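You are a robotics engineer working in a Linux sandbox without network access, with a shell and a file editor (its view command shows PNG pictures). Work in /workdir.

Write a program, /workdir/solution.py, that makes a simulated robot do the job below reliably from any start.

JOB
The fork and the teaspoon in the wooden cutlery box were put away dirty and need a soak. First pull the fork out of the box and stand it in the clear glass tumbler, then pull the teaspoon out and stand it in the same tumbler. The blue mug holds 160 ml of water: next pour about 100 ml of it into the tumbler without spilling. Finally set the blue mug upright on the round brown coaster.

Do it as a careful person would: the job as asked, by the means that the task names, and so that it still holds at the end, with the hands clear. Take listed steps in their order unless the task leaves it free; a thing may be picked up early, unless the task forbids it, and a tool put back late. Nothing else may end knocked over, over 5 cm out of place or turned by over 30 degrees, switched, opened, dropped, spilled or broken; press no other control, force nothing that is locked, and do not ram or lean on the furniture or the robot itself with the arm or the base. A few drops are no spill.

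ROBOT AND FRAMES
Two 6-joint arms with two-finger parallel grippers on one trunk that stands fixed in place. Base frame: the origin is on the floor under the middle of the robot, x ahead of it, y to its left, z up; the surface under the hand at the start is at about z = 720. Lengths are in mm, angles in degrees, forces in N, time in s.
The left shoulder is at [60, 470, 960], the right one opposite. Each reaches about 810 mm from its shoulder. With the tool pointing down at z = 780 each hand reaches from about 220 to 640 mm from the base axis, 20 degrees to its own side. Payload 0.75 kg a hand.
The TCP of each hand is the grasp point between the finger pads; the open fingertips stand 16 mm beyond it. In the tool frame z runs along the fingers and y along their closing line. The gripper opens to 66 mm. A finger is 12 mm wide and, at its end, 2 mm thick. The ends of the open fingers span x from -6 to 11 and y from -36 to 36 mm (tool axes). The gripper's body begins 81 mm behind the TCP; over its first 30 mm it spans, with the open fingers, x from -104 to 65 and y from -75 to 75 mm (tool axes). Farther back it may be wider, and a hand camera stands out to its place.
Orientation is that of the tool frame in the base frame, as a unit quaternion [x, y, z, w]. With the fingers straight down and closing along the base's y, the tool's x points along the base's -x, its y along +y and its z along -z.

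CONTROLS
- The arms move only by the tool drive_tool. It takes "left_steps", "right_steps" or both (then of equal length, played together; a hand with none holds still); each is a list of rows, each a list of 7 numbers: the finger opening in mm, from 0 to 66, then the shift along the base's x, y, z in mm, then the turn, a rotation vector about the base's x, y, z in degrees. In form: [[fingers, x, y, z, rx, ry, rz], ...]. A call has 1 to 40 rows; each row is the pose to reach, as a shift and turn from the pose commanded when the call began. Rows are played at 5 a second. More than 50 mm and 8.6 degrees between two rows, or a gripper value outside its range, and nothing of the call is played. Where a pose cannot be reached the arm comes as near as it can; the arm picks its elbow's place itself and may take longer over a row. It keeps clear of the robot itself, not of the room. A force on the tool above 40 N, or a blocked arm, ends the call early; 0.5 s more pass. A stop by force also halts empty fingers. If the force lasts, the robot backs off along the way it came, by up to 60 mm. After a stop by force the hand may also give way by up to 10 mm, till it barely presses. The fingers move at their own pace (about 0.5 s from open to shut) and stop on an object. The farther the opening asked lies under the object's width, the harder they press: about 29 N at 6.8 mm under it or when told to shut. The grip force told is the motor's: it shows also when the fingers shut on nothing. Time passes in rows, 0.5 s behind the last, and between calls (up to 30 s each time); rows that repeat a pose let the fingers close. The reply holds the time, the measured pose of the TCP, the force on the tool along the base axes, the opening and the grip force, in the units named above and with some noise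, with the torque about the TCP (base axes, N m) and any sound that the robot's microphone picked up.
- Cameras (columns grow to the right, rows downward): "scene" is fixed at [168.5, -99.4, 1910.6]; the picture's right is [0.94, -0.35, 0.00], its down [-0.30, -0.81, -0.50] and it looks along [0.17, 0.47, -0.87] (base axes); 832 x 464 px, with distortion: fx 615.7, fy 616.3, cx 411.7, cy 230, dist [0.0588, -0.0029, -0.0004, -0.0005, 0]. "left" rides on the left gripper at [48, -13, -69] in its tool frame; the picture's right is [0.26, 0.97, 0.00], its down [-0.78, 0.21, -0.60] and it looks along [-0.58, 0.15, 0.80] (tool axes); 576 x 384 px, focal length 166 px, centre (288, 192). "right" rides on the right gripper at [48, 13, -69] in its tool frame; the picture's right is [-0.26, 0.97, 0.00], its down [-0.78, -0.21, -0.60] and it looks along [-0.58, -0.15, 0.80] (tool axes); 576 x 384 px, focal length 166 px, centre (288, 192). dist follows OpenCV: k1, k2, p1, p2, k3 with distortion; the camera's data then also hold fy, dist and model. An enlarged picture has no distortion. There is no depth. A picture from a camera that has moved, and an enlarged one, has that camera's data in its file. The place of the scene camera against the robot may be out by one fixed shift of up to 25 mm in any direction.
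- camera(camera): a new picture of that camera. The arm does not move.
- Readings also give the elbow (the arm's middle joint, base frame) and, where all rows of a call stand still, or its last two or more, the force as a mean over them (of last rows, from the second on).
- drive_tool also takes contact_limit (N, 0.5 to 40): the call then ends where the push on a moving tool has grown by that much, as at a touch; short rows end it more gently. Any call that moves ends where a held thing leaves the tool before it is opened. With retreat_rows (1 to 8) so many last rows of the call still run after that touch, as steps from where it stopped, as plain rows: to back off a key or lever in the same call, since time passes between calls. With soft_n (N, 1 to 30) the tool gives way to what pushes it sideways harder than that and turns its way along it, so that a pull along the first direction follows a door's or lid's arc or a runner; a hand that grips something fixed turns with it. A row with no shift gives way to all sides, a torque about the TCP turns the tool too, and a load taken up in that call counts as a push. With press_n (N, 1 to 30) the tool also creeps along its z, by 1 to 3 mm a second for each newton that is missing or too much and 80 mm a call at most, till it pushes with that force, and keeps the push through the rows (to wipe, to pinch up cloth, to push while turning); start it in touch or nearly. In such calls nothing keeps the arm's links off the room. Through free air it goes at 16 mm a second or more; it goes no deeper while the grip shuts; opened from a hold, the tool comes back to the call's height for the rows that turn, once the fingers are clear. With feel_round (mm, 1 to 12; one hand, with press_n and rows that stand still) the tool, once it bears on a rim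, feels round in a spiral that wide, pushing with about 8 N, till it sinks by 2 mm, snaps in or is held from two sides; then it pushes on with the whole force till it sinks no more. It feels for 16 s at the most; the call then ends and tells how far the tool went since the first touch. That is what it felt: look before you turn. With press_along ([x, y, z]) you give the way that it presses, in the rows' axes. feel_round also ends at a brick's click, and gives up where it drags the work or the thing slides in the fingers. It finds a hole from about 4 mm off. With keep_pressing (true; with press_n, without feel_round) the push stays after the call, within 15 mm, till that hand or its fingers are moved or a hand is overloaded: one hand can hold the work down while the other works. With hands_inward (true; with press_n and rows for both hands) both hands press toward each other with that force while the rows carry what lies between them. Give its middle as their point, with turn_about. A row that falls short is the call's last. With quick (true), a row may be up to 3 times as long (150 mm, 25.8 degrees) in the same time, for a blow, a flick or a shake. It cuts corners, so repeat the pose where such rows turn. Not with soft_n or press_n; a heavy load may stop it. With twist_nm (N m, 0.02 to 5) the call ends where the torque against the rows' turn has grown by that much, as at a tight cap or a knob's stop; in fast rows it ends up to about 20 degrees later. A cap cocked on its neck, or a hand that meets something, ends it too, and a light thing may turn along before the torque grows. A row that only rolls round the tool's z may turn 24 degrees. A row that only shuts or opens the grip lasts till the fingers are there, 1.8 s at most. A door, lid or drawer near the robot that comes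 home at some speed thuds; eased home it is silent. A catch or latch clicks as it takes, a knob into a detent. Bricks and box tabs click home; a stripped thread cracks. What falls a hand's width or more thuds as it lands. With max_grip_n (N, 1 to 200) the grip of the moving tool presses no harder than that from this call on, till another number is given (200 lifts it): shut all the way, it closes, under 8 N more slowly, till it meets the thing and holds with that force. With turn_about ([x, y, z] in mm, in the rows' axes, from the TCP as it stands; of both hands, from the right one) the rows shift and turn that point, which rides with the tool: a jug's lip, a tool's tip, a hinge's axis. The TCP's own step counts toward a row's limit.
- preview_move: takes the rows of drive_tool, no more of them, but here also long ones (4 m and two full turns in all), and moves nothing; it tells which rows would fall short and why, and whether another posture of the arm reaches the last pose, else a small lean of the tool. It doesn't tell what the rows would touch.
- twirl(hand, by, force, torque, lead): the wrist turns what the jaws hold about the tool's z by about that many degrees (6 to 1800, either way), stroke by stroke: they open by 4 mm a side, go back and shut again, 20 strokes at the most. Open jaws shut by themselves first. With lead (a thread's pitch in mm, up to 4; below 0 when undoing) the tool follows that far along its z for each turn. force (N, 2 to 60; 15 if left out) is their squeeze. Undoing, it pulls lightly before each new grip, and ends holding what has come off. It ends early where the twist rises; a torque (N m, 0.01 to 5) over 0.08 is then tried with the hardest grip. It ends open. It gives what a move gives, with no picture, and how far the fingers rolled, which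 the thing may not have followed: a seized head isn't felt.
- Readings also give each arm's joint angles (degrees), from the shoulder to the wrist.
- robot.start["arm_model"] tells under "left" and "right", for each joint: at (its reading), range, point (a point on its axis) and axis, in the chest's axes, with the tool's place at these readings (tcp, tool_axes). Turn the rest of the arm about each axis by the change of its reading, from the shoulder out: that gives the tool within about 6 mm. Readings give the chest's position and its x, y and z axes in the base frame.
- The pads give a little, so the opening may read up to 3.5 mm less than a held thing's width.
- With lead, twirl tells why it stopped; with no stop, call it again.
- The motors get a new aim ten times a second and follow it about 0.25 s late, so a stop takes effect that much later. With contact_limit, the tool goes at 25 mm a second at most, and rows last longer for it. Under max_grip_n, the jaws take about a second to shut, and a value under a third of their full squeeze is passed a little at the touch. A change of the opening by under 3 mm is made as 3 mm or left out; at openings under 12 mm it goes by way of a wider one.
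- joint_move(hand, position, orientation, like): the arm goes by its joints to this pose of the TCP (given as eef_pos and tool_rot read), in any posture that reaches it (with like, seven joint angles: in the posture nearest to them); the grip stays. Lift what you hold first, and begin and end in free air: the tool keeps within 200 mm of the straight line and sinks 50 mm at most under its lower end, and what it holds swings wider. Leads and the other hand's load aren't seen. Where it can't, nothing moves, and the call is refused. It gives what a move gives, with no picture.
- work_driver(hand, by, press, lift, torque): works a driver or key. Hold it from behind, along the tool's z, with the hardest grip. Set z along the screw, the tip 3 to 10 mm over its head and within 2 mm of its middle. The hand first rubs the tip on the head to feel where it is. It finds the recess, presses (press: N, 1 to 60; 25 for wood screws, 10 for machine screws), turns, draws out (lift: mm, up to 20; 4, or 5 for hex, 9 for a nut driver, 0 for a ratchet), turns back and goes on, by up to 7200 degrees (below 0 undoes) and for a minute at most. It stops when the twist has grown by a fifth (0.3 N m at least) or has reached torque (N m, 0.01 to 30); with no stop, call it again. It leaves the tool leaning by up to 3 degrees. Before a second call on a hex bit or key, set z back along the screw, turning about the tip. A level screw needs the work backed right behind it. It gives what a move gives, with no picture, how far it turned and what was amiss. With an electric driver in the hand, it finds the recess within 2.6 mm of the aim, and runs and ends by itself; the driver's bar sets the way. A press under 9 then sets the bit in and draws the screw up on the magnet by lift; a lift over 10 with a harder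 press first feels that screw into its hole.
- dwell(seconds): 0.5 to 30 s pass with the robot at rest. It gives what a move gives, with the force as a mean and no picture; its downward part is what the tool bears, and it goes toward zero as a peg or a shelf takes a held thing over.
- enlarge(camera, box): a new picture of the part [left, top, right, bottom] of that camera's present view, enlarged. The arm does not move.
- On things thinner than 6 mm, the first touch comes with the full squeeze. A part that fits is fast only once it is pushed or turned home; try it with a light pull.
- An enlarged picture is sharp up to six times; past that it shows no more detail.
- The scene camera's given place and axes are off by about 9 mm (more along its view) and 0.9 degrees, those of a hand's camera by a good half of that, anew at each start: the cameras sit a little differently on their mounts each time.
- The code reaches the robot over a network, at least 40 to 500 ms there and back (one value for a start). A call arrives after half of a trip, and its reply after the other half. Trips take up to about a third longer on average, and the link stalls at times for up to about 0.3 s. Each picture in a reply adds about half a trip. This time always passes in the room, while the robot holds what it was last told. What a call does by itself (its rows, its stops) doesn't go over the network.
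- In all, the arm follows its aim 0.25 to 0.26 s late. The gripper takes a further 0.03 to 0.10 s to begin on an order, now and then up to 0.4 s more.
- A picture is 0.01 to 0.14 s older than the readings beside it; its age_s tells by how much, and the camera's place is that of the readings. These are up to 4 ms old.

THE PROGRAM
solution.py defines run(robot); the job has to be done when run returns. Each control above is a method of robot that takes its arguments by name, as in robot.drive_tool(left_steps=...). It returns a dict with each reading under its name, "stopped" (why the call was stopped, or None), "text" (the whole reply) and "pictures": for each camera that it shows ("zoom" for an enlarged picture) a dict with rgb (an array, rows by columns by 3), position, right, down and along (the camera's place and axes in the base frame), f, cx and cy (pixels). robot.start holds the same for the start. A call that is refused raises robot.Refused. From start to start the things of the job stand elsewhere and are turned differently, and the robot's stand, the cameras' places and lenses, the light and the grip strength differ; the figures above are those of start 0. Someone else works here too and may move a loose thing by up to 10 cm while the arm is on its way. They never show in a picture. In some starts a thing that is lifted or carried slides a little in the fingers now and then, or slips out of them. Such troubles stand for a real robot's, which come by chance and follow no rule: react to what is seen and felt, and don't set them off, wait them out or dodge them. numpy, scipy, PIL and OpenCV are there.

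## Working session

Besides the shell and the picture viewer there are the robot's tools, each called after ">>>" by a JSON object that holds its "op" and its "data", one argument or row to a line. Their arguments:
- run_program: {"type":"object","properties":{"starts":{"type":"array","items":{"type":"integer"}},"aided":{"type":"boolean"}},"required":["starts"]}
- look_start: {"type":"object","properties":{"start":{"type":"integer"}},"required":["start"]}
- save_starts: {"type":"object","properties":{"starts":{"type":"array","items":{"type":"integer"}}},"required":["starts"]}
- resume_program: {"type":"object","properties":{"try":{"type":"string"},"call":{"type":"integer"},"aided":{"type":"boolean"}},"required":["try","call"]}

Start 0 reads:
time_s: 0.0
left_eef_pos: [355.8, 469.2, 1115.4]
left_tool_rot: [-0.001, 1.0, 0.0, -0.004]
left_force: [0.3, 0.2, 0.6]
left_ft_torque: [-0.03, -0.04, -0.03]
left_grip_width: 66.0
left_finger_force: 0.1
left_joint angles: [0.2, -10.9, 0.0, 91.4, 0.0, 100.1, 0.3]
left_elbow: [61.9, 469.9, 1265.9]
right_eef_pos: [395.5, -469.6, 1035.8]
right_tool_rot: [0.0, 1.0, 0.0, -0.005]
right_force: [-0.2, -0.3, -0.8]
right_ft_torque: [0.07, -0.05, -0.01]
right_grip_width: 66.0
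right_finger_force: 0.1
right_joint angles: [0.1, -3.9, 0.0, 99.2, 0.0, 85.3, 0.0]
right_elbow: [98.9, -470.1, 1262.7]
chest position: [-0.2, -0.1, 960.0]
chest axes: [[1.0, 0.0, 0.0], [0.0, 1.0, 0.0], [0.0, 0.0, 1.0]]
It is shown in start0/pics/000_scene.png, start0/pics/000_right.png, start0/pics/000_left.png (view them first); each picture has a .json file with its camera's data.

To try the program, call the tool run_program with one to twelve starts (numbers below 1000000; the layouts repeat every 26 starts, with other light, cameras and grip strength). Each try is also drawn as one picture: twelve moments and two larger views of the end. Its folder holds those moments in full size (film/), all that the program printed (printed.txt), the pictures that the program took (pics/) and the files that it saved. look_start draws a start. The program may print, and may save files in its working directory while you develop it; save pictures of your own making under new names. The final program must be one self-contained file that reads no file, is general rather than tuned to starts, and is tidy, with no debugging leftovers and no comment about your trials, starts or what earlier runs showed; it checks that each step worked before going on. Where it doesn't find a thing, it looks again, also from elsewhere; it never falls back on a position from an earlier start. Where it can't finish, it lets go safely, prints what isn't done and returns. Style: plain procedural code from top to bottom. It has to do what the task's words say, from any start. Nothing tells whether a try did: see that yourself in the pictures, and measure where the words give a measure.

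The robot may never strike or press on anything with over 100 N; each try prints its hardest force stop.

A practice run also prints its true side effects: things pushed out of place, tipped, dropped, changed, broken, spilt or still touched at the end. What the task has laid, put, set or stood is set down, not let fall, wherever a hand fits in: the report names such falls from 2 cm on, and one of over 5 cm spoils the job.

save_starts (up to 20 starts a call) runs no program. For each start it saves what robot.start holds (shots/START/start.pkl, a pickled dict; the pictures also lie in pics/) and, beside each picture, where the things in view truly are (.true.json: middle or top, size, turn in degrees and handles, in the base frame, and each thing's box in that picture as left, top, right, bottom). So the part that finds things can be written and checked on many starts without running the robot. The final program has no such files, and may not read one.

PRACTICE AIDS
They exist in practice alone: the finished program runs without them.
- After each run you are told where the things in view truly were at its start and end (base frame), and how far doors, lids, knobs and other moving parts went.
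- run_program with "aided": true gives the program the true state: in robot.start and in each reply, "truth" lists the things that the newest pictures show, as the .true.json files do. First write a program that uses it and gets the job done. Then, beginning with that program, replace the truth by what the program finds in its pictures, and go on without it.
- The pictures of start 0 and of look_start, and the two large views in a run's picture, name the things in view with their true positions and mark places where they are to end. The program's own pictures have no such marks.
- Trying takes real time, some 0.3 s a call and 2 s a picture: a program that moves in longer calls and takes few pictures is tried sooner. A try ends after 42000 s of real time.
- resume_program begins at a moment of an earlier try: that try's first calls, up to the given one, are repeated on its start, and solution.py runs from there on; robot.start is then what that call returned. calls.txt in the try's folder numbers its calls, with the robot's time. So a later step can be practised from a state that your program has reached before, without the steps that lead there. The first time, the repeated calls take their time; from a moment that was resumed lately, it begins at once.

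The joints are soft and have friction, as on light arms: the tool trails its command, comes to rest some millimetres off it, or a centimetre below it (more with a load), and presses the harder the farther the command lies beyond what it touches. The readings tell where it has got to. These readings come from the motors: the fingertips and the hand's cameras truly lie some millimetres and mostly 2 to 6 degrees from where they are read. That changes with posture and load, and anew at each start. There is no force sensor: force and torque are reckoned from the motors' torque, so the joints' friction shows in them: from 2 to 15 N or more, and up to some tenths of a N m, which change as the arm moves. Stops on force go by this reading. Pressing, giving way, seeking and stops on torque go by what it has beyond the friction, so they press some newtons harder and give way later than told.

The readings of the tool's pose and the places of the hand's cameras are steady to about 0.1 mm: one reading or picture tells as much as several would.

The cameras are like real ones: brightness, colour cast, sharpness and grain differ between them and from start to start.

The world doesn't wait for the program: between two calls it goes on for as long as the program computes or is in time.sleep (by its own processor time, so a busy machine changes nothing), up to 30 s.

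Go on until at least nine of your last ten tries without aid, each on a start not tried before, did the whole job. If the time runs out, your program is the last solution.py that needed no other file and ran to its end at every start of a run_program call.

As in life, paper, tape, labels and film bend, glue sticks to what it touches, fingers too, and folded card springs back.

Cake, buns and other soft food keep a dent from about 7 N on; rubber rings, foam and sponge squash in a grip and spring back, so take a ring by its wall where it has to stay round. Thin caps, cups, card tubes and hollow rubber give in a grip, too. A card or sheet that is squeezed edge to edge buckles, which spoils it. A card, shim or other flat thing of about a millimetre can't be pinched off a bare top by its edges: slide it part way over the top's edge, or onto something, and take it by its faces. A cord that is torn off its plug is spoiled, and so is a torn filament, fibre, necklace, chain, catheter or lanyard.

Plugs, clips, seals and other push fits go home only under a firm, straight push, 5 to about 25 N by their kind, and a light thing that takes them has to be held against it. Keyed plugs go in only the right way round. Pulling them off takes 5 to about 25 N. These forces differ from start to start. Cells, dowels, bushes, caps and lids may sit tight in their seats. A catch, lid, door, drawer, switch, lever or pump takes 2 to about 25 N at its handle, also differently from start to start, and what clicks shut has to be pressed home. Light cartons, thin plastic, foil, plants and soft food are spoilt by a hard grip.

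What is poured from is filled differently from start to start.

```bash
cd /workdir; ls -laR . | head -50; cat start0/pics/*.json; nproc; free -g; python3 -c "import cv2, numpy, scipy; print(cv2.__version__, numpy.__version__, scipy.__version__)"; pip list 2>/dev/null
```

```text
.:
total 16
drwxr-xr-x  4 agent agent 4096 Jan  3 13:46 .
drwxr-xr-x 22 root  root  4096 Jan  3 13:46 ..
drwxr-xr-x  2 agent agent 4096 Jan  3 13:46 pics
drwxr-xr-x  3 agent agent 4096 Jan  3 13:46 start0

./pics:
total 8
drwxr-xr-x 2 agent agent 4096 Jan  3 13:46 .
drwxr-xr-x 4 agent agent 4096 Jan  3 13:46 ..

./start0:
total 12
drwxr-xr-x 3 agent agent 4096 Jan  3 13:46 .
drwxr-xr-x 4 agent agent 4096 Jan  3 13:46 ..
drwxr-xr-x 2 agent agent 4096 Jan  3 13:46 pics

./start0/pics:
total 1060
drwxr-xr-x 2 agent agent   4096 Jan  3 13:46 .
drwxr-xr-x 3 agent agent   4096 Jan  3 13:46 ..
-rw-r--r-- 1 agent agent    194 Jan  1  1970 000_left.json
-rw-r--r-- 1 agent agent 249026 Jan  1  1970 000_left.png
-rw-r--r-- 1 agent agent    198 Jan  1  1970 000_right.json
-rw-r--r-- 1 agent agent 312032 Jan  1  1970 000_right.png
-rw-r--r-- 1 agent agent    274 Jan  1  1970 000_scene.json
-rw-r--r-- 1 agent agent 498930 Jan  1  1970 000_scene.png
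{"position": [308.8, 456.1, 1186.4], "right": [-0.2586, 0.966, 0.0021], "down": [0.7808, 0.2077, 0.5893], "along": [0.5688, 0.154, -0.8079], "f": 165.8, "cx": 288.0, "cy": 192.0, "age_s": 0.071}{"position": [347.9, -456.3, 1105.3], "right": [0.2561, 0.9666, -0.0032], "down": [0.7817, -0.2052, 0.589], "along": [0.5686, -0.1533, -0.8081], "f": 165.8, "cx": 288.0, "cy": 192.0, "age_s": 0.069}{"position": [168.5, -99.4, 1910.6], "right": [0.9385, -0.3453, 0.0], "down": [-0.2994, -0.8138, -0.498], "along": [0.172, 0.4674, -0.8672], "f": 615.7, "cx": 411.7, "cy": 230.0, "fy": 616.3, "dist": [0.0588, -0.0029, -0.0004, -0.0005, 0], "model": "radial", "age_s": 0.098}2
               total        used        free      shared  buff/cache   available
Mem:               3           0           3           0           0           3
Swap:              0           0           0
4.12.0 2.3.5 1.16.1
```

View /workdir/start0/pics/000_scene.png

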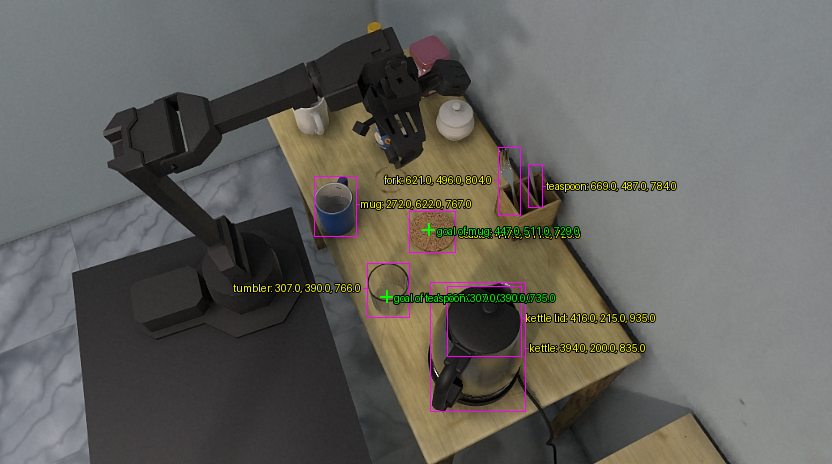

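View /workdir/start0/pics/000_right.png

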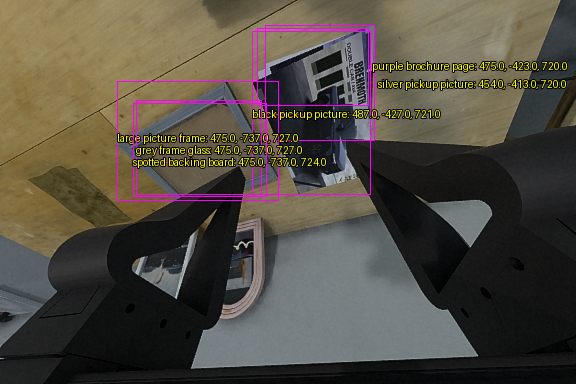

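View /workdir/start0/pics/000_left.png

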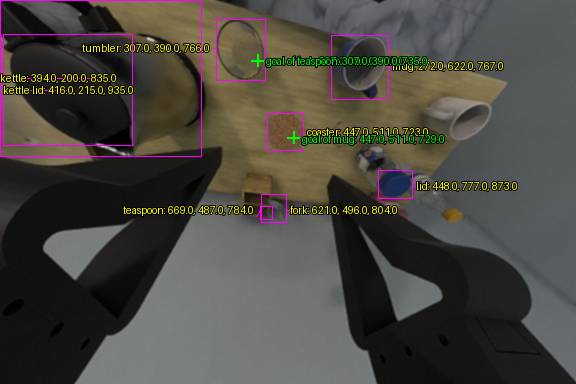

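>>> {"op": "save_starts", "data": {
  "starts": [0,1,2,3,4,5,6,7,8,9,10,11,12,13,14,15,16,17,18,19]
}}

```text
shots/0: start.pkl, pics/000_scene.true.json, pics/000_right.true.json, pics/000_left.true.json
shots/1: start.pkl, pics/000_scene.true.json, pics/000_right.true.json, pics/000_left.true.json
shots/2: start.pkl, pics/000_scene.true.json, pics/000_right.true.json, pics/000_left.true.json
shots/3: start.pkl, pics/000_scene.true.json, pics/000_right.true.json, pics/000_left.true.json
shots/4: start.pkl, pics/000_scene.true.json, pics/000_right.true.json, pics/000_left.true.json
shots/5: start.pkl, pics/000_scene.true.json, pics/000_right.true.json, pics/000_left.true.json
shots/6: start.pkl, pics/000_scene.true.json, pics/000_right.true.json, pics/000_left.true.json
shots/7: start.pkl, pics/000_scene.true.json, pics/000_right.true.json, pics/000_left.true.json
shots/8: start.pkl, pics/000_scene.true.json, pics/000_right.true.json, pics/000_left.true.json
shots/9: start.pkl, pics/000_scene.true.json, pics/000_right.true.json, pics/000_left.true.json
shots/10: start.pkl, pics/000_scene.true.json, pics/000_right.true.json, pics/000_left.true.json
shots/11: start.pkl, pics/000_scene.true.json, pics/000_right.true.json, pics/000_left.true.json
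shots/12: start.pkl, pics/000_scene.true.json, pics/000_right.true.json, pics/000_left.true.json
start 13: the simulator could not run this start; take another
shots/14: start.pkl, pics/000_scene.true.json, pics/000_right.true.json, pics/000_left.true.json
shots/15: start.pkl, pics/000_scene.true.json, pics/000_right.true.json, pics/000_left.true.json
shots/16: start.pkl, pics/000_scene.true.json, pics/000_right.true.json, pics/000_left.true.json
shots/17: start.pkl, pics/000_scene.true.json, pics/000_right.true.json, pics/000_left.true.json
shots/18: start.pkl, pics/000_scene.true.json, pics/000_right.true.json, pics/000_left.true.json
shots/19: start.pkl, pics/000_scene.true.json, pics/000_right.true.json, pics/000_left.true.json
```

>>> {"op": "save_starts", "data": {
  "starts": [20,21,22,23,24,25,26,27,28,29,30,31,32,33,34,35,36,37,38,39]
}}

```text
shots/20: start.pkl, pics/000_scene.true.json, pics/000_right.true.json, pics/000_left.true.json
shots/21: start.pkl, pics/000_scene.true.json, pics/000_right.true.json, pics/000_left.true.json
shots/22: start.pkl, pics/000_scene.true.json, pics/000_right.true.json, pics/000_left.true.json
start 23: the simulator could not run this start; take another
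shots/24: start.pkl, pics/000_scene.true.json, pics/000_right.true.json, pics/000_left.true.json
shots/25: start.pkl, pics/000_scene.true.json, pics/000_right.true.json, pics/000_left.true.json
shots/26: start.pkl, pics/000_scene.true.json, pics/000_right.true.json, pics/000_left.true.json
shots/27: start.pkl, pics/000_scene.true.json, pics/000_right.true.json, pics/000_left.true.json
shots/28: start.pkl, pics/000_scene.true.json, pics/000_right.true.json, pics/000_left.true.json
shots/29: start.pkl, pics/000_scene.true.json, pics/000_right.true.json, pics/000_left.true.json
shots/30: start.pkl, pics/000_scene.true.json, pics/000_right.true.json, pics/000_left.true.json
shots/31: start.pkl, pics/000_scene.true.json, pics/000_right.true.json, pics/000_left.true.json
shots/32: start.pkl, pics/000_scene.true.json, pics/000_right.true.json, pics/000_left.true.json
shots/33: start.pkl, pics/000_scene.true.json, pics/000_right.true.json, pics/000_left.true.json
shots/34: start.pkl, pics/000_scene.true.json, pics/000_right.true.json, pics/000_left.true.json
shots/35: start.pkl, pics/000_scene.true.json, pics/000_right.true.json, pics/000_left.true.json
shots/36: start.pkl, pics/000_scene.true.json, pics/000_right.true.json, pics/000_left.true.json
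shots/37: start.pkl, pics/000_scene.true.json, pics/000_right.true.json, pics/000_left.true.json
shots/38: start.pkl, pics/000_scene.true.json, pics/000_right.true.json, pics/000_left.true.json
start 39: the simulator could not run this start; take another
```

```bash
cd /workdir; mkdir -p tools v; cat > tools/mont.py <<'E'
import sys, cv2, numpy as np
def mont(files, out, cols, scale=1.0, labels=None):
    ims=[]
    for i,f in enumerate(files):
        im=cv2.imread(f) if isinstance(f,str) else f
        im=cv2.resize(im,None,fx=scale,fy=scale,interpolation=cv2.INTER_AREA if scale<1 else cv2.INTER_CUBIC)
        cv2.putText(im,(labels[i] if labels else (f[-34:] if isinstance(f,str) else str(i))),(3,14),0,0.45,(0,255,255),1)
        ims.append(im)
    h=max(i.shape[0] for i in ims); w=max(i.shape[1] for i in ims)
    rows=(len(ims)+cols-1)//cols
    M=np.zeros((rows*h,cols*w,3),np.uint8)
    for k,im in enumerate(ims):
        M[k//cols*h:k//cols*h+im.shape[0],k%cols*w:k%cols*w+im.shape[1]]=im
    cv2.imwrite(out,M)
if __name__=='__main__':
    mont(sys.argv[4:],sys.argv[1],int(sys.argv[2]),float(sys.argv[3]))
E
python3 tools/mont.py v/a.png 3 0.75 $(for i in 0 1 2 3 4 5 6 7 8 9 10 11; do echo shots/$i/pics/000_scene.png; done)
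python3 tools/mont.py v/b.png 3 0.75 $(for i in 12 14 15 16 17 18 19 20 21 22 24 25; do echo shots/$i/pics/000_scene.png; done)
python3 - <<'E'
import json,pickle,os
for s in range(40):
    if not os.path.exists(f'shots/{s}/start.pkl'): continue
    d=pickle.load(open(f'shots/{s}/start.pkl','rb'))
    t=json.load(open(f'shots/{s}/pics/000_scene.true.json'))['things']
    T={x['name']:x for x in t}
    print(s,'L',d['left_eef_pos'],'R',d['right_eef_pos'],'cam',d['pictures']['scene']['position'], d['chest position'])
    for n in ['fork','teaspoon','tumbler','mug','coaster','kettle']:
        x=T.get(n)
        if x: print('   ',n,x['centre'],x['size'],x['yaw'],x['tilt'],x['foot_top_z'],x.get('handles'), 'box' in x)
    if s>=12 and s<26: pass
    if s==7: break
E
```

```text
0 L [355.8, 469.2, 1115.4] R [395.5, -469.6, 1035.8] cam [ 168.5  -99.4 1910.6] [-0.2, -0.1, 960.0]
    fork [621.0, 496.0, 804.0] [195.0, 25.0, 22.0] 96.0 48 [724.0, 884.0] [[622.0, 481.0, 781.0]] True
    teaspoon [669.0, 487.0, 784.0] [140.0, 29.0, 14.0] -86.0 58 [721.0, 847.0] [[668.0, 498.0, 800.0]] True
    tumbler [307.0, 390.0, 766.0] [80.0, 78.0, 92.0] -58.0 0 [720.0, 812.0] None True
    mug [272.0, 622.0, 767.0] [116.0, 78.0, 95.0] 57.0 0 [720.0, 815.0] [[301.0, 667.0, 775.0]] True
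    coaster [447.0, 511.0, 723.0] [100.0, 100.0, 6.0] 102.0 0 [720.0, 726.0] None True
    kettle [394.0, 200.0, 835.0] [227.0, 163.0, 197.0] -145.0 0 [737.0, 934.0] [[316.0, 145.0, 854.0]] True
1 L [346.9, 71.4, 1016.6] R [371.4, -192.4, 1018.1] cam [ 463.6  382.6 1978.9] [0.0, 0.1, 959.8]
    fork [577.0, -63.0, 804.0] [195.0, 25.0, 22.0] 90.0 48 [724.0, 884.0] [[577.0, -78.0, 781.0]] True
    teaspoon [624.0, -77.0, 784.0] [140.0, 29.0, 14.0] -92.0 58 [721.0, 847.0] [[624.0, -66.0, 800.0]] True
    tumbler [265.0, -172.0, 766.0] [80.0, 78.0, 92.0] 53.0 0 [720.0, 812.0] None True
    mug [282.0, 346.0, 767.0] [116.0, 78.0, 95.0] -90.0 0 [720.0, 815.0] [[282.0, 292.0, 775.0]] True
    coaster [451.0, -13.0, 723.0] [100.0, 100.0, 6.0] -137.0 0 [720.0, 726.0] None True
    kettle [322.0, -428.0, 835.0] [227.0, 163.0, 197.0] -150.0 0 [737.0, 934.0] [[240.0, -475.0, 854.0]] True
2 L [289.2, -21.6, 1015.9] R [304.0, -363.7, 1081.9] cam [ 568.3  -91.5 1664.9] [0.0, 0.1, 960.0]
    fork [588.0, -307.0, 804.0] [195.0, 25.0, 22.0] 85.0 48 [724.0, 884.0] [[587.0, -322.0, 781.0]] True
    teaspoon [634.0, -325.0, 784.0] [140.0, 29.0, 14.0] -97.0 58 [721.0, 847.0] [[635.0, -314.0, 800.0]] True
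    tumbler [276.0, -310.0, 766.0] [80.0, 78.0, 92.0] 177.0 0 [720.0, 812.0] None True
    mug [331.0, 127.0, 767.0] [116.0, 78.0, 95.0] -95.0 0 [720.0, 815.0] [[326.0, 74.0, 775.0]] True
    coaster [459.0, -224.0, 723.0] [100.0, 100.0, 6.0] -176.0 0 [720.0, 726.0] None True
    kettle [315.0, -504.0, 835.0] [227.0, 163.0, 197.0] -155.0 0 [737.0, 934.0] [[228.0, -544.0, 854.0]] True
3 L [350.4, 51.0, 1016.1] R [438.9, -378.4, 1054.4] cam [ 158.2 -176.8 1686.8] [0.0, -0.1, 960.0]
    fork [623.0, -145.0, 804.0] [195.0, 25.0, 22.0] 89.0 48 [724.0, 884.0] [[622.0, -160.0, 781.0]] True
    teaspoon [670.0, -159.0, 784.0] [140.0, 29.0, 14.0] -92.0 58 [721.0, 847.0] [[670.0, -149.0, 800.0]] True
    tumbler [276.0, -129.0, 766.0] [80.0, 78.0, 92.0] 14.0 0 [720.0, 812.0] None True
    mug [333.0, 268.0, 767.0] [116.0, 78.0, 95.0] -91.0 0 [720.0, 815.0] [[332.0, 214.0, 775.0]] True
    coaster [416.0, -98.0, 723.0] [100.0, 100.0, 6.0] -16.0 0 [720.0, 726.0] None True
    kettle [366.0, -329.0, 835.0] [227.0, 163.0, 197.0] -151.0 0 [737.0, 934.0] [[283.0, -375.0, 854.0]] True
4 L [395.9, 471.4, 1044.2] R [337.6, -400.5, 1046.9] cam [ 351.8  -60.5 1823. ] [0.0, -0.2, 960.1]
    fork [584.0, -274.0, 804.0] [195.0, 25.0, 22.0] 86.0 48 [724.0, 884.0] [[583.0, -290.0, 781.0]] True
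    teaspoon [630.0, -291.0, 784.0] [140.0, 29.0, 14.0] -96.0 58 [721.0, 847.0] [[631.0, -281.0, 800.0]] True
    tumbler [260.0, -237.0, 766.0] [80.0, 78.0, 92.0] 40.0 0 [720.0, 812.0] None True
    mug [322.0, 156.0, 767.0] [116.0, 78.0, 95.0] -95.0 0 [720.0, 815.0] [[318.0, 103.0, 775.0]] True
    coaster [425.0, -271.0, 723.0] [100.0, 100.0, 6.0] 150.0 0 [720.0, 726.0] None True
    kettle [312.0, -500.0, 835.0] [227.0, 163.0, 197.0] -155.0 0 [737.0, 934.0] [[226.0, -541.0, 854.0]] True
5 L [280.6, 74.7, 1048.7] R [318.8, -154.1, 1063.4] cam [ 477.5  148.7 2047.9] [-0.1, 0.2, 960.0]
    fork [602.0, -111.0, 804.0] [195.0, 25.0, 22.0] 96.0 48 [724.0, 884.0] [[604.0, -127.0, 781.0]] True
    teaspoon [651.0, -120.0, 784.0] [140.0, 29.0, 14.0] -86.0 58 [721.0, 847.0] [[650.0, -109.0, 800.0]] True
    tumbler [303.0, -107.0, 766.0] [80.0, 78.0, 92.0] -179.0 0 [720.0, 812.0] None True
    mug [267.0, 265.0, 767.0] [116.0, 78.0, 95.0] -84.0 0 [720.0, 815.0] [[272.0, 212.0, 775.0]] True
    coaster [413.0, -36.0, 723.0] [100.0, 100.0, 6.0] 107.0 0 [720.0, 726.0] None True
    kettle [374.0, -379.0, 835.0] [227.0, 163.0, 197.0] -144.0 0 [737.0, 934.0] [[297.0, -435.0, 854.0]] True
6 L [288.6, 28.6, 1067.8] R [375.4, -332.6, 1050.3] cam [ 510.3 -244.9 1664.8] [-0.0, -0.1, 960.1]
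    fork [565.0, -181.0, 804.0] [195.0, 25.0, 22.0] 96.0 48 [724.0, 884.0] [[567.0, -196.0, 781.0]] True
    teaspoon [613.0, -189.0, 784.0] [140.0, 29.0, 14.0] -86.0 58 [721.0, 847.0] [[612.0, -179.0, 800.0]] True
    tumbler [332.0, -227.0, 766.0] [80.0, 78.0, 92.0] 113.0 0 [720.0, 812.0] None True
    mug [229.0, 195.0, 767.0] [116.0, 78.0, 95.0] -84.0 0 [720.0, 815.0] [[235.0, 142.0, 775.0]] True
    coaster [400.0, -64.0, 723.0] [100.0, 100.0, 6.0] 87.0 0 [720.0, 726.0] None True
    kettle [335.0, -426.0, 835.0] [227.0, 163.0, 197.0] -144.0 0 [737.0, 934.0] [[258.0, -482.0, 854.0]] True
7 L [353.7, 15.9, 1015.8] R [348.5, -329.6, 1074.1] cam [ 145.9 -299.4 1653.2] [0.1, -0.0, 960.2]
    fork [609.0, -193.0, 804.0] [195.0, 25.0, 22.0] 95.0 48 [724.0, 884.0] [[611.0, -208.0, 781.0]] True
    teaspoon [657.0, -203.0, 784.0] [140.0, 29.0, 14.0] -87.0 58 [721.0, 847.0] [[657.0, -192.0, 800.0]] True
    tumbler [295.0, -243.0, 766.0] [80.0, 78.0, 92.0] 10.0 0 [720.0, 812.0] None True
    mug [283.0, 192.0, 767.0] [116.0, 78.0, 95.0] -86.0 0 [720.0, 815.0] [[287.0, 138.0, 775.0]] True
    coaster [485.0, -207.0, 723.0] [100.0, 100.0, 6.0] 12.0 0 [720.0, 726.0] None True
    kettle [376.0, -470.0, 835.0] [227.0, 163.0, 197.0] -146.0 0 [737.0, 934.0] [[298.0, -524.0, 854.0]] True
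```

View /workdir/v/a.png

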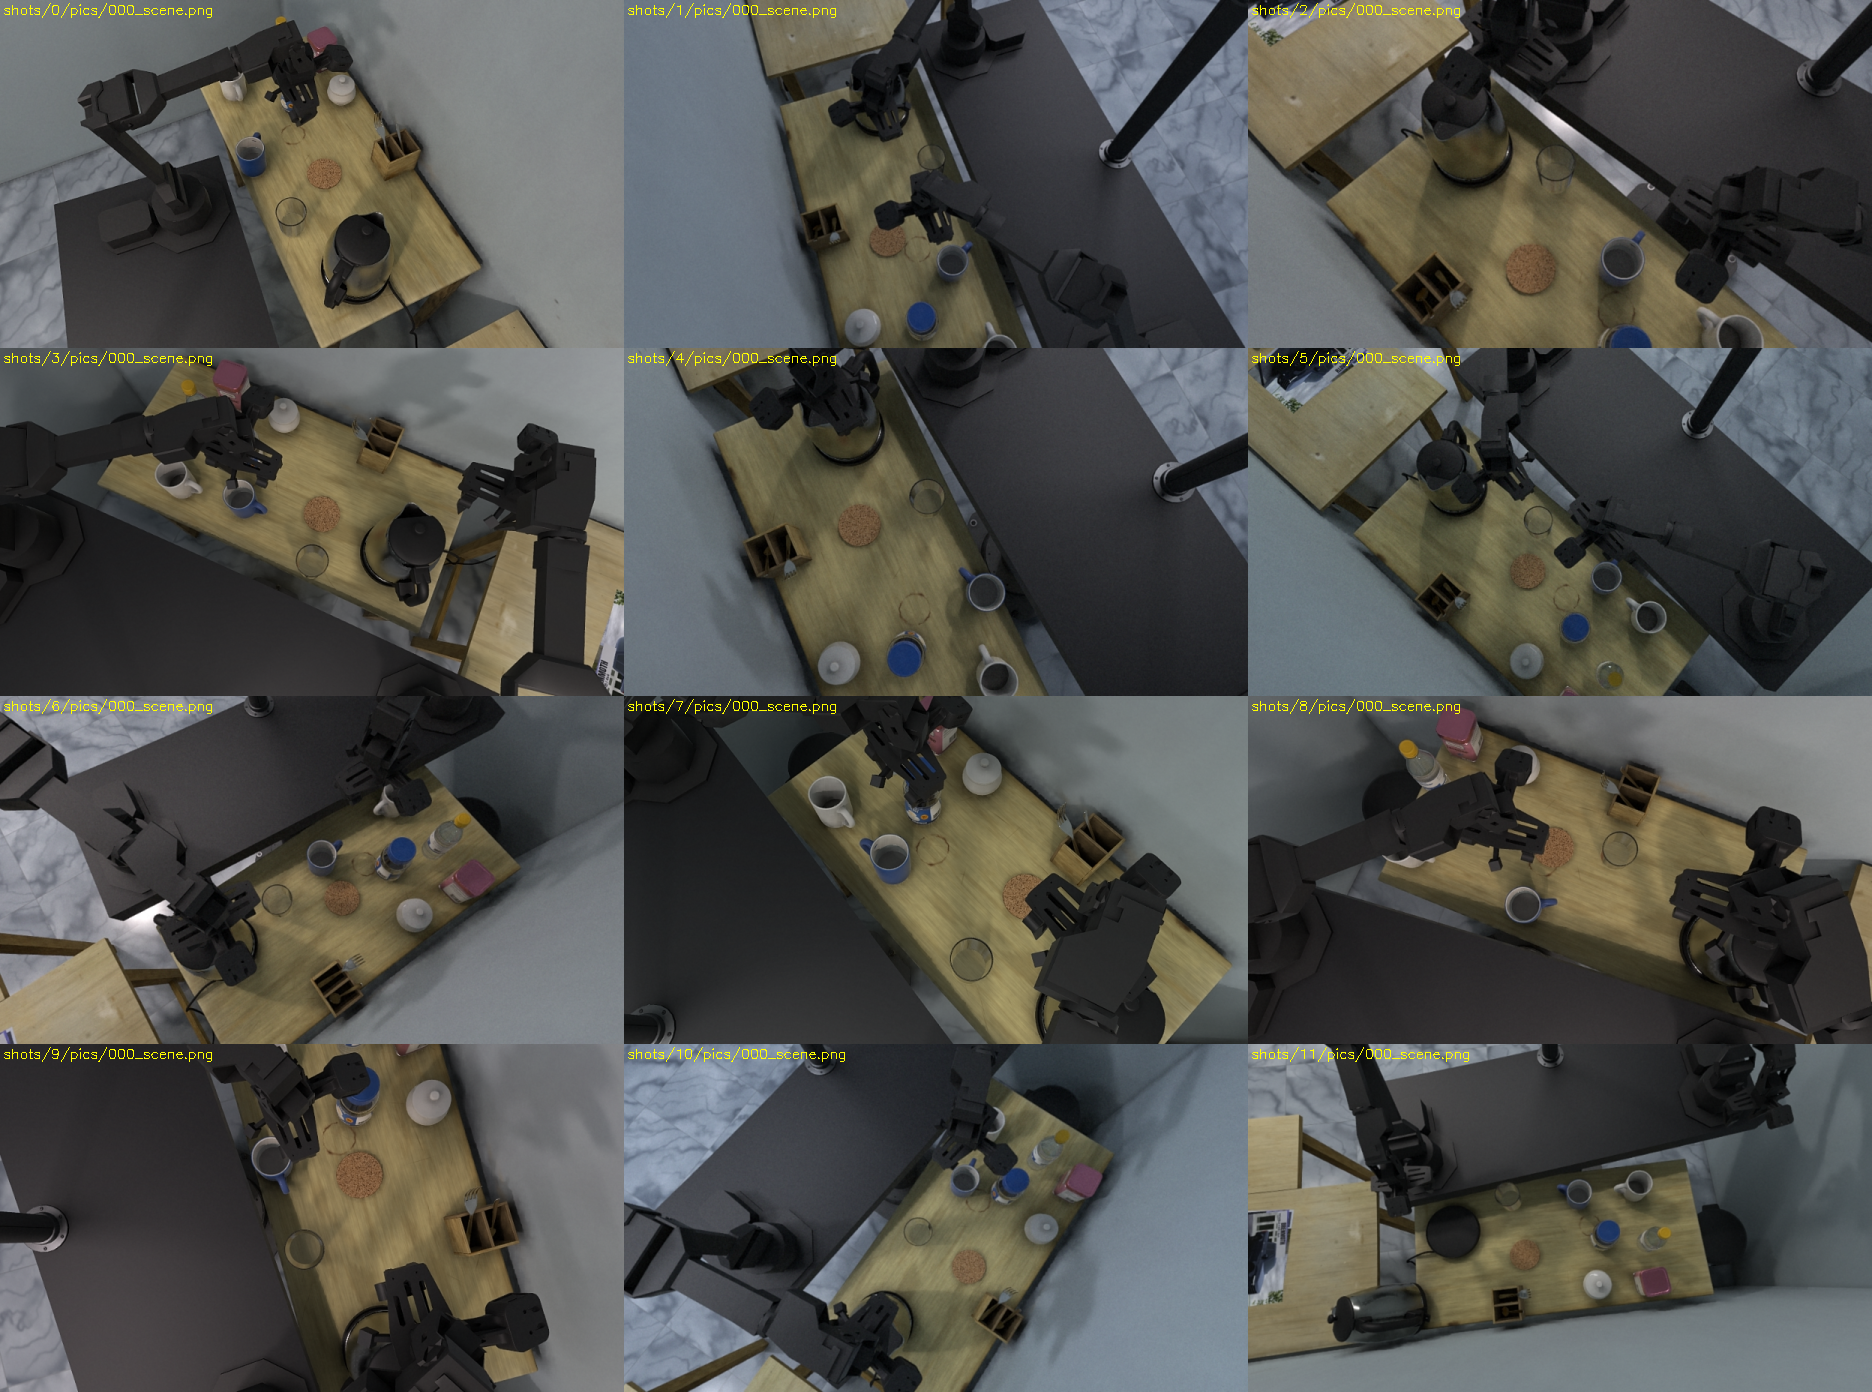

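View /workdir/v/b.png

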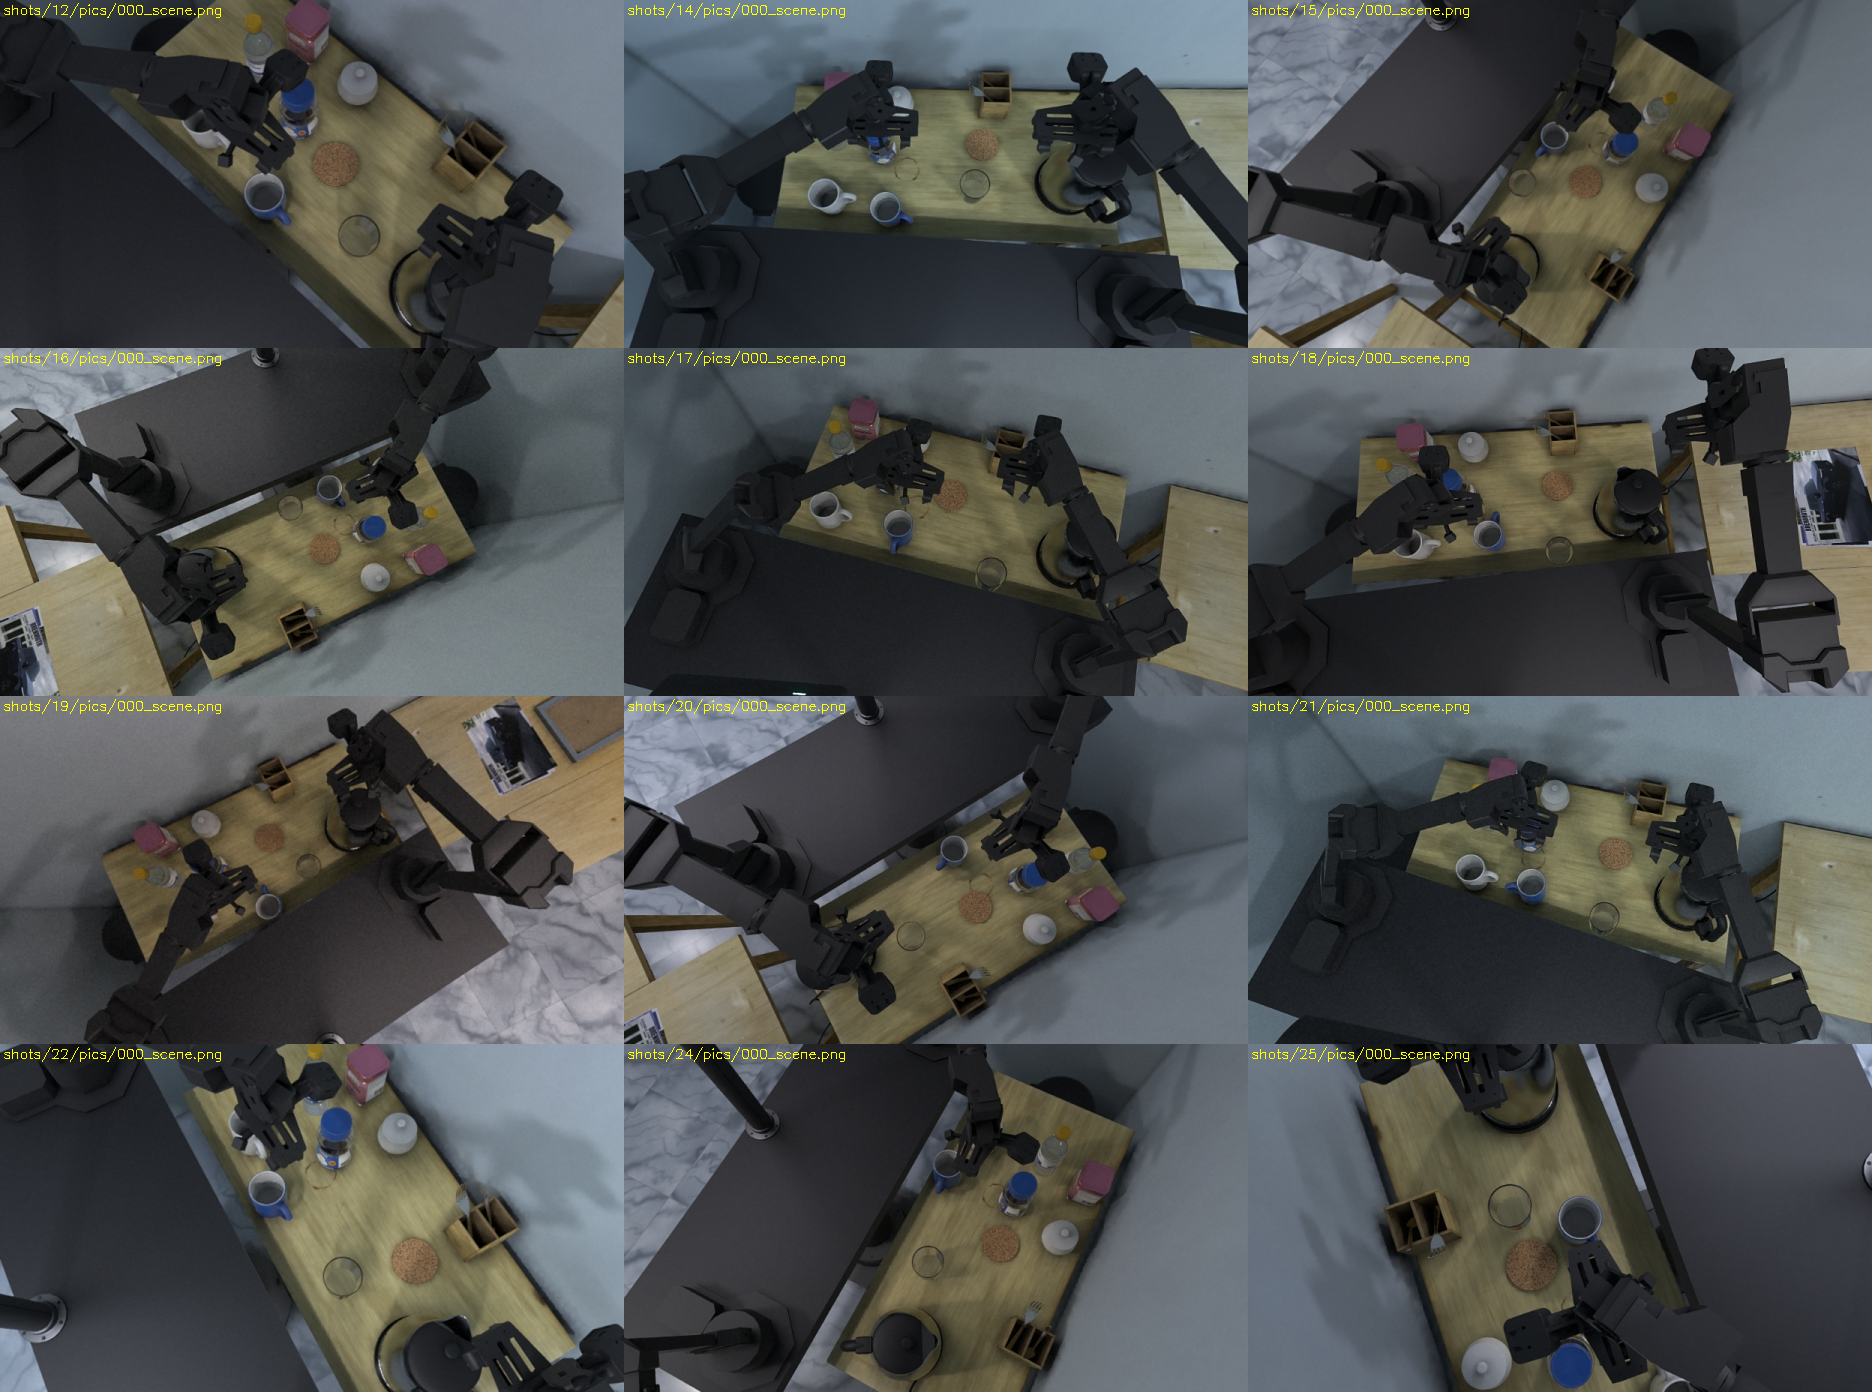

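```bash
cd /workdir; python3 - <<'E'
import json,pickle,os
import numpy as np
for s in range(40):
    if not os.path.exists(f'shots/{s}/start.pkl'): continue
    d=pickle.load(open(f'shots/{s}/start.pkl','rb'))
    t=json.load(open(f'shots/{s}/pics/000_scene.true.json'))['things']
    T={x['name']:x for x in t}
    f=lambda n: '(%4d,%4d)'%tuple(T[n]['centre'][:2]) if n in T else '    none   '
    m=T['mug']; h=np.array(m['handles'][0])-m['centre']
    print('%2d'%s,'fork',f('fork'),'%4d %d'%(T['fork']['yaw'],T['fork']['tilt']),'sp',f('teaspoon'),'%4d %d'%(T['teaspoon']['yaw'],T['teaspoon']['tilt']),'tum',f('tumbler'),'mug',f('mug'),'%4d'%np.degrees(np.arctan2(h[1],h[0])),'co',f('coaster'),'ket',f('kettle'),'lid',f('lid'), 'sh',d['arm_model']['left']['point'][0], d['chest position'][2], T['coaster']['foot_top_z'])
E
```

```text
 0 fork ( 621, 496)   96 48 sp ( 669, 487)  -86 58 tum ( 307, 390) mug ( 272, 622)   57 co ( 447, 511) ket ( 394, 200) lid ( 448, 777) sh [60.0, 470.0, -48.0] 960.0 [720.0, 726.0]
 1 fork ( 577, -63)   90 48 sp ( 624, -77)  -92 58 tum ( 265,-172) mug ( 282, 346)  -90 co ( 451, -13) ket ( 322,-428) lid ( 587, 353) sh [60.0, 470.0, -48.0] 959.8 [720.0, 726.0]
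 2 fork ( 588,-307)   85 48 sp ( 634,-325)  -97 58 tum ( 276,-310) mug ( 331, 127)  -95 co ( 459,-224) ket ( 315,-504) lid ( 636, 107) sh [60.0, 470.0, -48.0] 960.0 [720.0, 726.0]
 3 fork ( 623,-145)   89 48 sp ( 670,-159)  -92 58 tum ( 276,-129) mug ( 333, 268)  -91 co ( 416, -98) ket ( 366,-329) lid ( 513, 293) sh [60.0, 470.0, -48.0] 960.0 [720.0, 726.0]
 4 fork ( 584,-274)   86 48 sp ( 630,-291)  -96 58 tum ( 260,-237) mug ( 322, 156)  -94 co ( 425,-271) ket ( 312,-500) lid     none    sh [60.0, 470.0, -48.0] 960.1 [720.0, 726.0]
 5 fork ( 602,-111)   96 48 sp ( 651,-120)  -86 58 tum ( 303,-107) mug ( 267, 265)  -84 co ( 413, -36) ket ( 374,-379) lid ( 443, 311) sh [60.0, 470.0, -48.0] 960.0 [720.0, 726.0]
 6 fork ( 565,-181)   96 48 sp ( 613,-189)  -86 58 tum ( 332,-227) mug ( 229, 195)  -83 co ( 400, -64) ket ( 335,-426) lid ( 532, 234) sh [60.0, 470.0, -48.1] 960.1 [720.0, 726.0]
 7 fork ( 609,-193)   95 48 sp ( 657,-203)  -87 58 tum ( 295,-243) mug ( 283, 192)  -85 co ( 485,-207) ket ( 376,-470) lid ( 586, 223) sh [60.0, 470.0, -48.0] 960.2 [720.0, 726.0]
 8 fork ( 572,-134)   85 48 sp ( 617,-152)  -97 58 tum ( 451,-161) mug ( 315, 300)  -95 co ( 429, -10) ket ( 287,-462) lid ( 619, 280) sh [60.0, 470.0, -48.1] 960.1 [720.0, 726.0]
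 9 fork ( 569,-257)   86 48 sp ( 615,-274)  -95 58 tum ( 241,-202) mug ( 301, 170)  -94 co ( 405, -92) ket ( 301,-466) lid ( 606, 158) sh [60.0, 470.0, -48.0] 960.1 [720.0, 726.0]
10 fork ( 607,-203)   96 48 sp ( 655,-211)  -85 58 tum ( 317,-188) mug ( 269, 172)  -83 co ( 493,-166) ket ( 380,-466) lid ( 572, 212) sh [60.0, 470.0, -48.1] 959.8 [720.0, 726.0]
11 fork ( 525,-279)   84 48 sp ( 570,-297)  -98 58 tum ( 216,-238) mug ( 275, 159)  -96 co ( 406,-230) ket ( 495,-651) lid ( 457, 167) sh [60.0, 470.0, -48.1] 960.2 [720.0, 726.0]
12 fork ( 586,-267)   89 48 sp ( 633,-282)  -93 58 tum ( 328,-230) mug ( 301, 148)  -92 co ( 430, -89) ket ( 329,-424) lid ( 481, 172) sh [60.0, 470.0, -48.0] 960.1 [720.0, 726.0]
14 fork ( 584,-160)   92 48 sp ( 631,-172)  -90 58 tum ( 326,-133) mug ( 274, 239)  -87 co ( 472,-159) ket ( 338,-413) lid ( 579, 257) sh [60.0, 470.0, -48.1] 960.1 [720.0, 726.0]
15 fork ( 592,-247)   96 48 sp ( 640,-255)  -86 58 tum ( 265,-221) mug ( 257, 130)  -84 co ( 403, -97) ket ( 357,-446) lid ( 559, 168) sh [60.0, 470.0, -48.1] 960.0 [720.0, 726.0]
16 fork ( 582,-214)   92 48 sp ( 630,-226)  -90 58 tum ( 270,-119) mug ( 275, 186)  -87 co ( 428, -67) ket ( 335,-441) lid ( 580, 203) sh [60.0, 470.0, -48.1] 960.0 [720.0, 726.0]
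17 fork ( 586,-173)   89 48 sp ( 633,-188)  -93 58 tum ( 234,-227) mug ( 301, 242)  -92 co ( 459, -63) ket ( 326,-444) lid ( 481, 265) sh [60.0, 470.0, -48.0] 960.0 [720.0, 726.0]
18 fork ( 569,-249)   87 48 sp ( 615,-265)  -94 58 tum ( 223,-219) mug ( 294, 174)  -93 co ( 440,-241) ket ( 305,-441) lid ( 599, 166) sh [60.0, 470.0, -48.0] 960.1 [720.0, 726.0]
19 fork ( 563,-269)   85 48 sp ( 608,-286)  -96 58 tum ( 272,-227) mug ( 303, 163)  -95 co ( 440,-171) ket ( 293,-441) lid ( 607, 145) sh [60.0, 470.0, -48.1] 960.1 [720.0, 726.0]
20 fork ( 589,-177)   88 48 sp ( 636,-192)  -94 58 tum ( 414,-244) mug ( 308, 242)  -92 co ( 447, -37) ket ( 326,-450) lid ( 613, 239) sh [60.0, 470.0, -48.1] 959.9 [720.0, 726.0]
21 fork ( 588,-177)   96 48 sp ( 636,-186)  -85 58 tum ( 239,-173) mug ( 251, 199)  -84 co ( 455,-148) ket ( 355,-394) lid ( 553, 239) sh [60.0, 470.0, -48.0] 960.1 [720.0, 726.0]
22 fork ( 608,-230)   90 48 sp ( 655,-243)  -91 58 tum ( 323,-204) mug ( 311, 178)  -88 co ( 489,-240) ket ( 355,-429) lid ( 616, 187) sh [60.0, 470.0, -48.1] 959.9 [720.0, 726.0]
24 fork ( 609,-156)   90 48 sp ( 656,-170)  -92 58 tum ( 339,-121) mug ( 313, 253)  -90 co ( 479,  24) ket     none    lid ( 618, 260) sh [60.0, 470.0, -48.0] 959.9 [720.0, 726.0]
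25 fork ( 571,-155)   93 48 sp ( 619,-166)  -89 58 tum ( 432,-152) mug ( 256, 239)  -86 co ( 430, -45) ket ( 329,-409) lid ( 560, 262) sh [60.0, 470.0, -48.0] 960.0 [720.0, 726.0]
26 fork ( 621, 496)   96 48 sp ( 669, 487)  -86 58 tum ( 307, 390) mug ( 272, 622)   57 co ( 447, 511) ket ( 394, 200) lid     none    sh [60.0, 470.0, -48.1] 959.9 [720.0, 726.0]
27 fork ( 577, -63)   90 48 sp ( 624, -77)  -92 58 tum ( 265,-172) mug ( 282, 346)  -90 co ( 451, -13) ket ( 322,-428) lid ( 587, 353) sh [60.0, 470.0, -48.0] 959.9 [720.0, 726.0]
28 fork ( 588,-307)   85 48 sp ( 634,-325)  -97 58 tum ( 276,-310) mug ( 330, -91)  180 co ( 459,-224) ket ( 315,-504) lid ( 513, 138) sh [60.0, 470.0, -48.1] 960.0 [720.0, 726.0]
29 fork ( 623,-145)   89 48 sp ( 670,-159)  -92 58 tum ( 276,-129) mug ( 333, 268)  -91 co ( 416, -98) ket ( 366,-329) lid ( 481, 153) sh [60.0, 470.0, -48.1] 959.9 [720.0, 726.0]
30 fork ( 584,-274)   86 48 sp ( 630,-291)  -96 58 tum ( 260,-237) mug ( 322, 156)  -94 co ( 425,-271) ket ( 312,-500) lid ( 626, 140) sh [60.0, 470.0, -48.1] 959.9 [720.0, 726.0]
31 fork ( 602,-111)   96 48 sp ( 651,-120)  -86 58 tum ( 303,-107) mug ( 267, 265)  -84 co ( 413, -35) ket ( 374,-379) lid ( 570, 304) sh [60.0, 470.0, -48.1] 960.0 [720.0, 726.0]
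32 fork ( 565,-181)   96 48 sp ( 613,-190)  -86 58 tum ( 332,-228) mug ( 229, 195)  -83 co ( 400, -64) ket ( 335,-426) lid ( 532, 234) sh [60.0, 470.0, -48.0] 959.9 [720.0, 726.0]
33 fork ( 609,-193)   95 48 sp ( 657,-203)  -87 58 tum ( 295,-243) mug ( 283, 192)  -85 co ( 485,-207) ket ( 376,-470) lid ( 586, 223) sh [60.0, 470.0, -48.0] 960.0 [720.0, 726.0]
34 fork ( 572,-134)   85 48 sp ( 617,-152)  -97 58 tum ( 451,-161) mug ( 315, 300)  -95 co ( 429, -10) ket ( 286,-462) lid ( 496, 311) sh [60.0, 470.0, -48.1] 960.0 [720.0, 726.0]
35 fork ( 569,-257)   86 48 sp ( 615,-274)  -95 58 tum ( 241,-202) mug ( 301, 170)  -94 co ( 405, -92) ket ( 301,-466) lid ( 606, 158) sh [60.0, 470.0, -48.0] 959.9 [720.0, 726.0]
36 fork ( 607,-203)   96 48 sp ( 655,-211)  -85 58 tum ( 317,-188) mug ( 269, 172)  -83 co ( 493,-166) ket ( 380,-466) lid ( 572, 212) sh [60.0, 470.0, -48.0] 960.0 [720.0, 726.0]
37 fork ( 525,-279)   84 48 sp ( 570,-297)  -98 58 tum ( 216,-238) mug ( 275, 159)  -96 co ( 406,-230) ket ( 495,-651) lid ( 457, 167) sh [60.0, 470.0, -48.0] 959.9 [720.0, 726.0]
38 fork ( 586,-267)   89 48 sp ( 633,-282)  -93 58 tum ( 328,-230) mug ( 301, 148)  -92 co ( 430, -89) ket ( 329,-424) lid ( 606, 149) sh [60.0, 470.0, -48.1] 960.1 [720.0, 726.0]
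```

```bash
cd /workdir; python3 tools/mont.py v/a.png 3 1 $(for i in 1 2 3 5 6 7 8 9 10; do echo shots/$i/pics/000_left.png; done); python3 tools/mont.py v/b.png 3 1 $(for i in 1 2 3 5 6 7 8 9 10; do echo shots/$i/pics/000_right.png; done)
```

```text
(no output)
```

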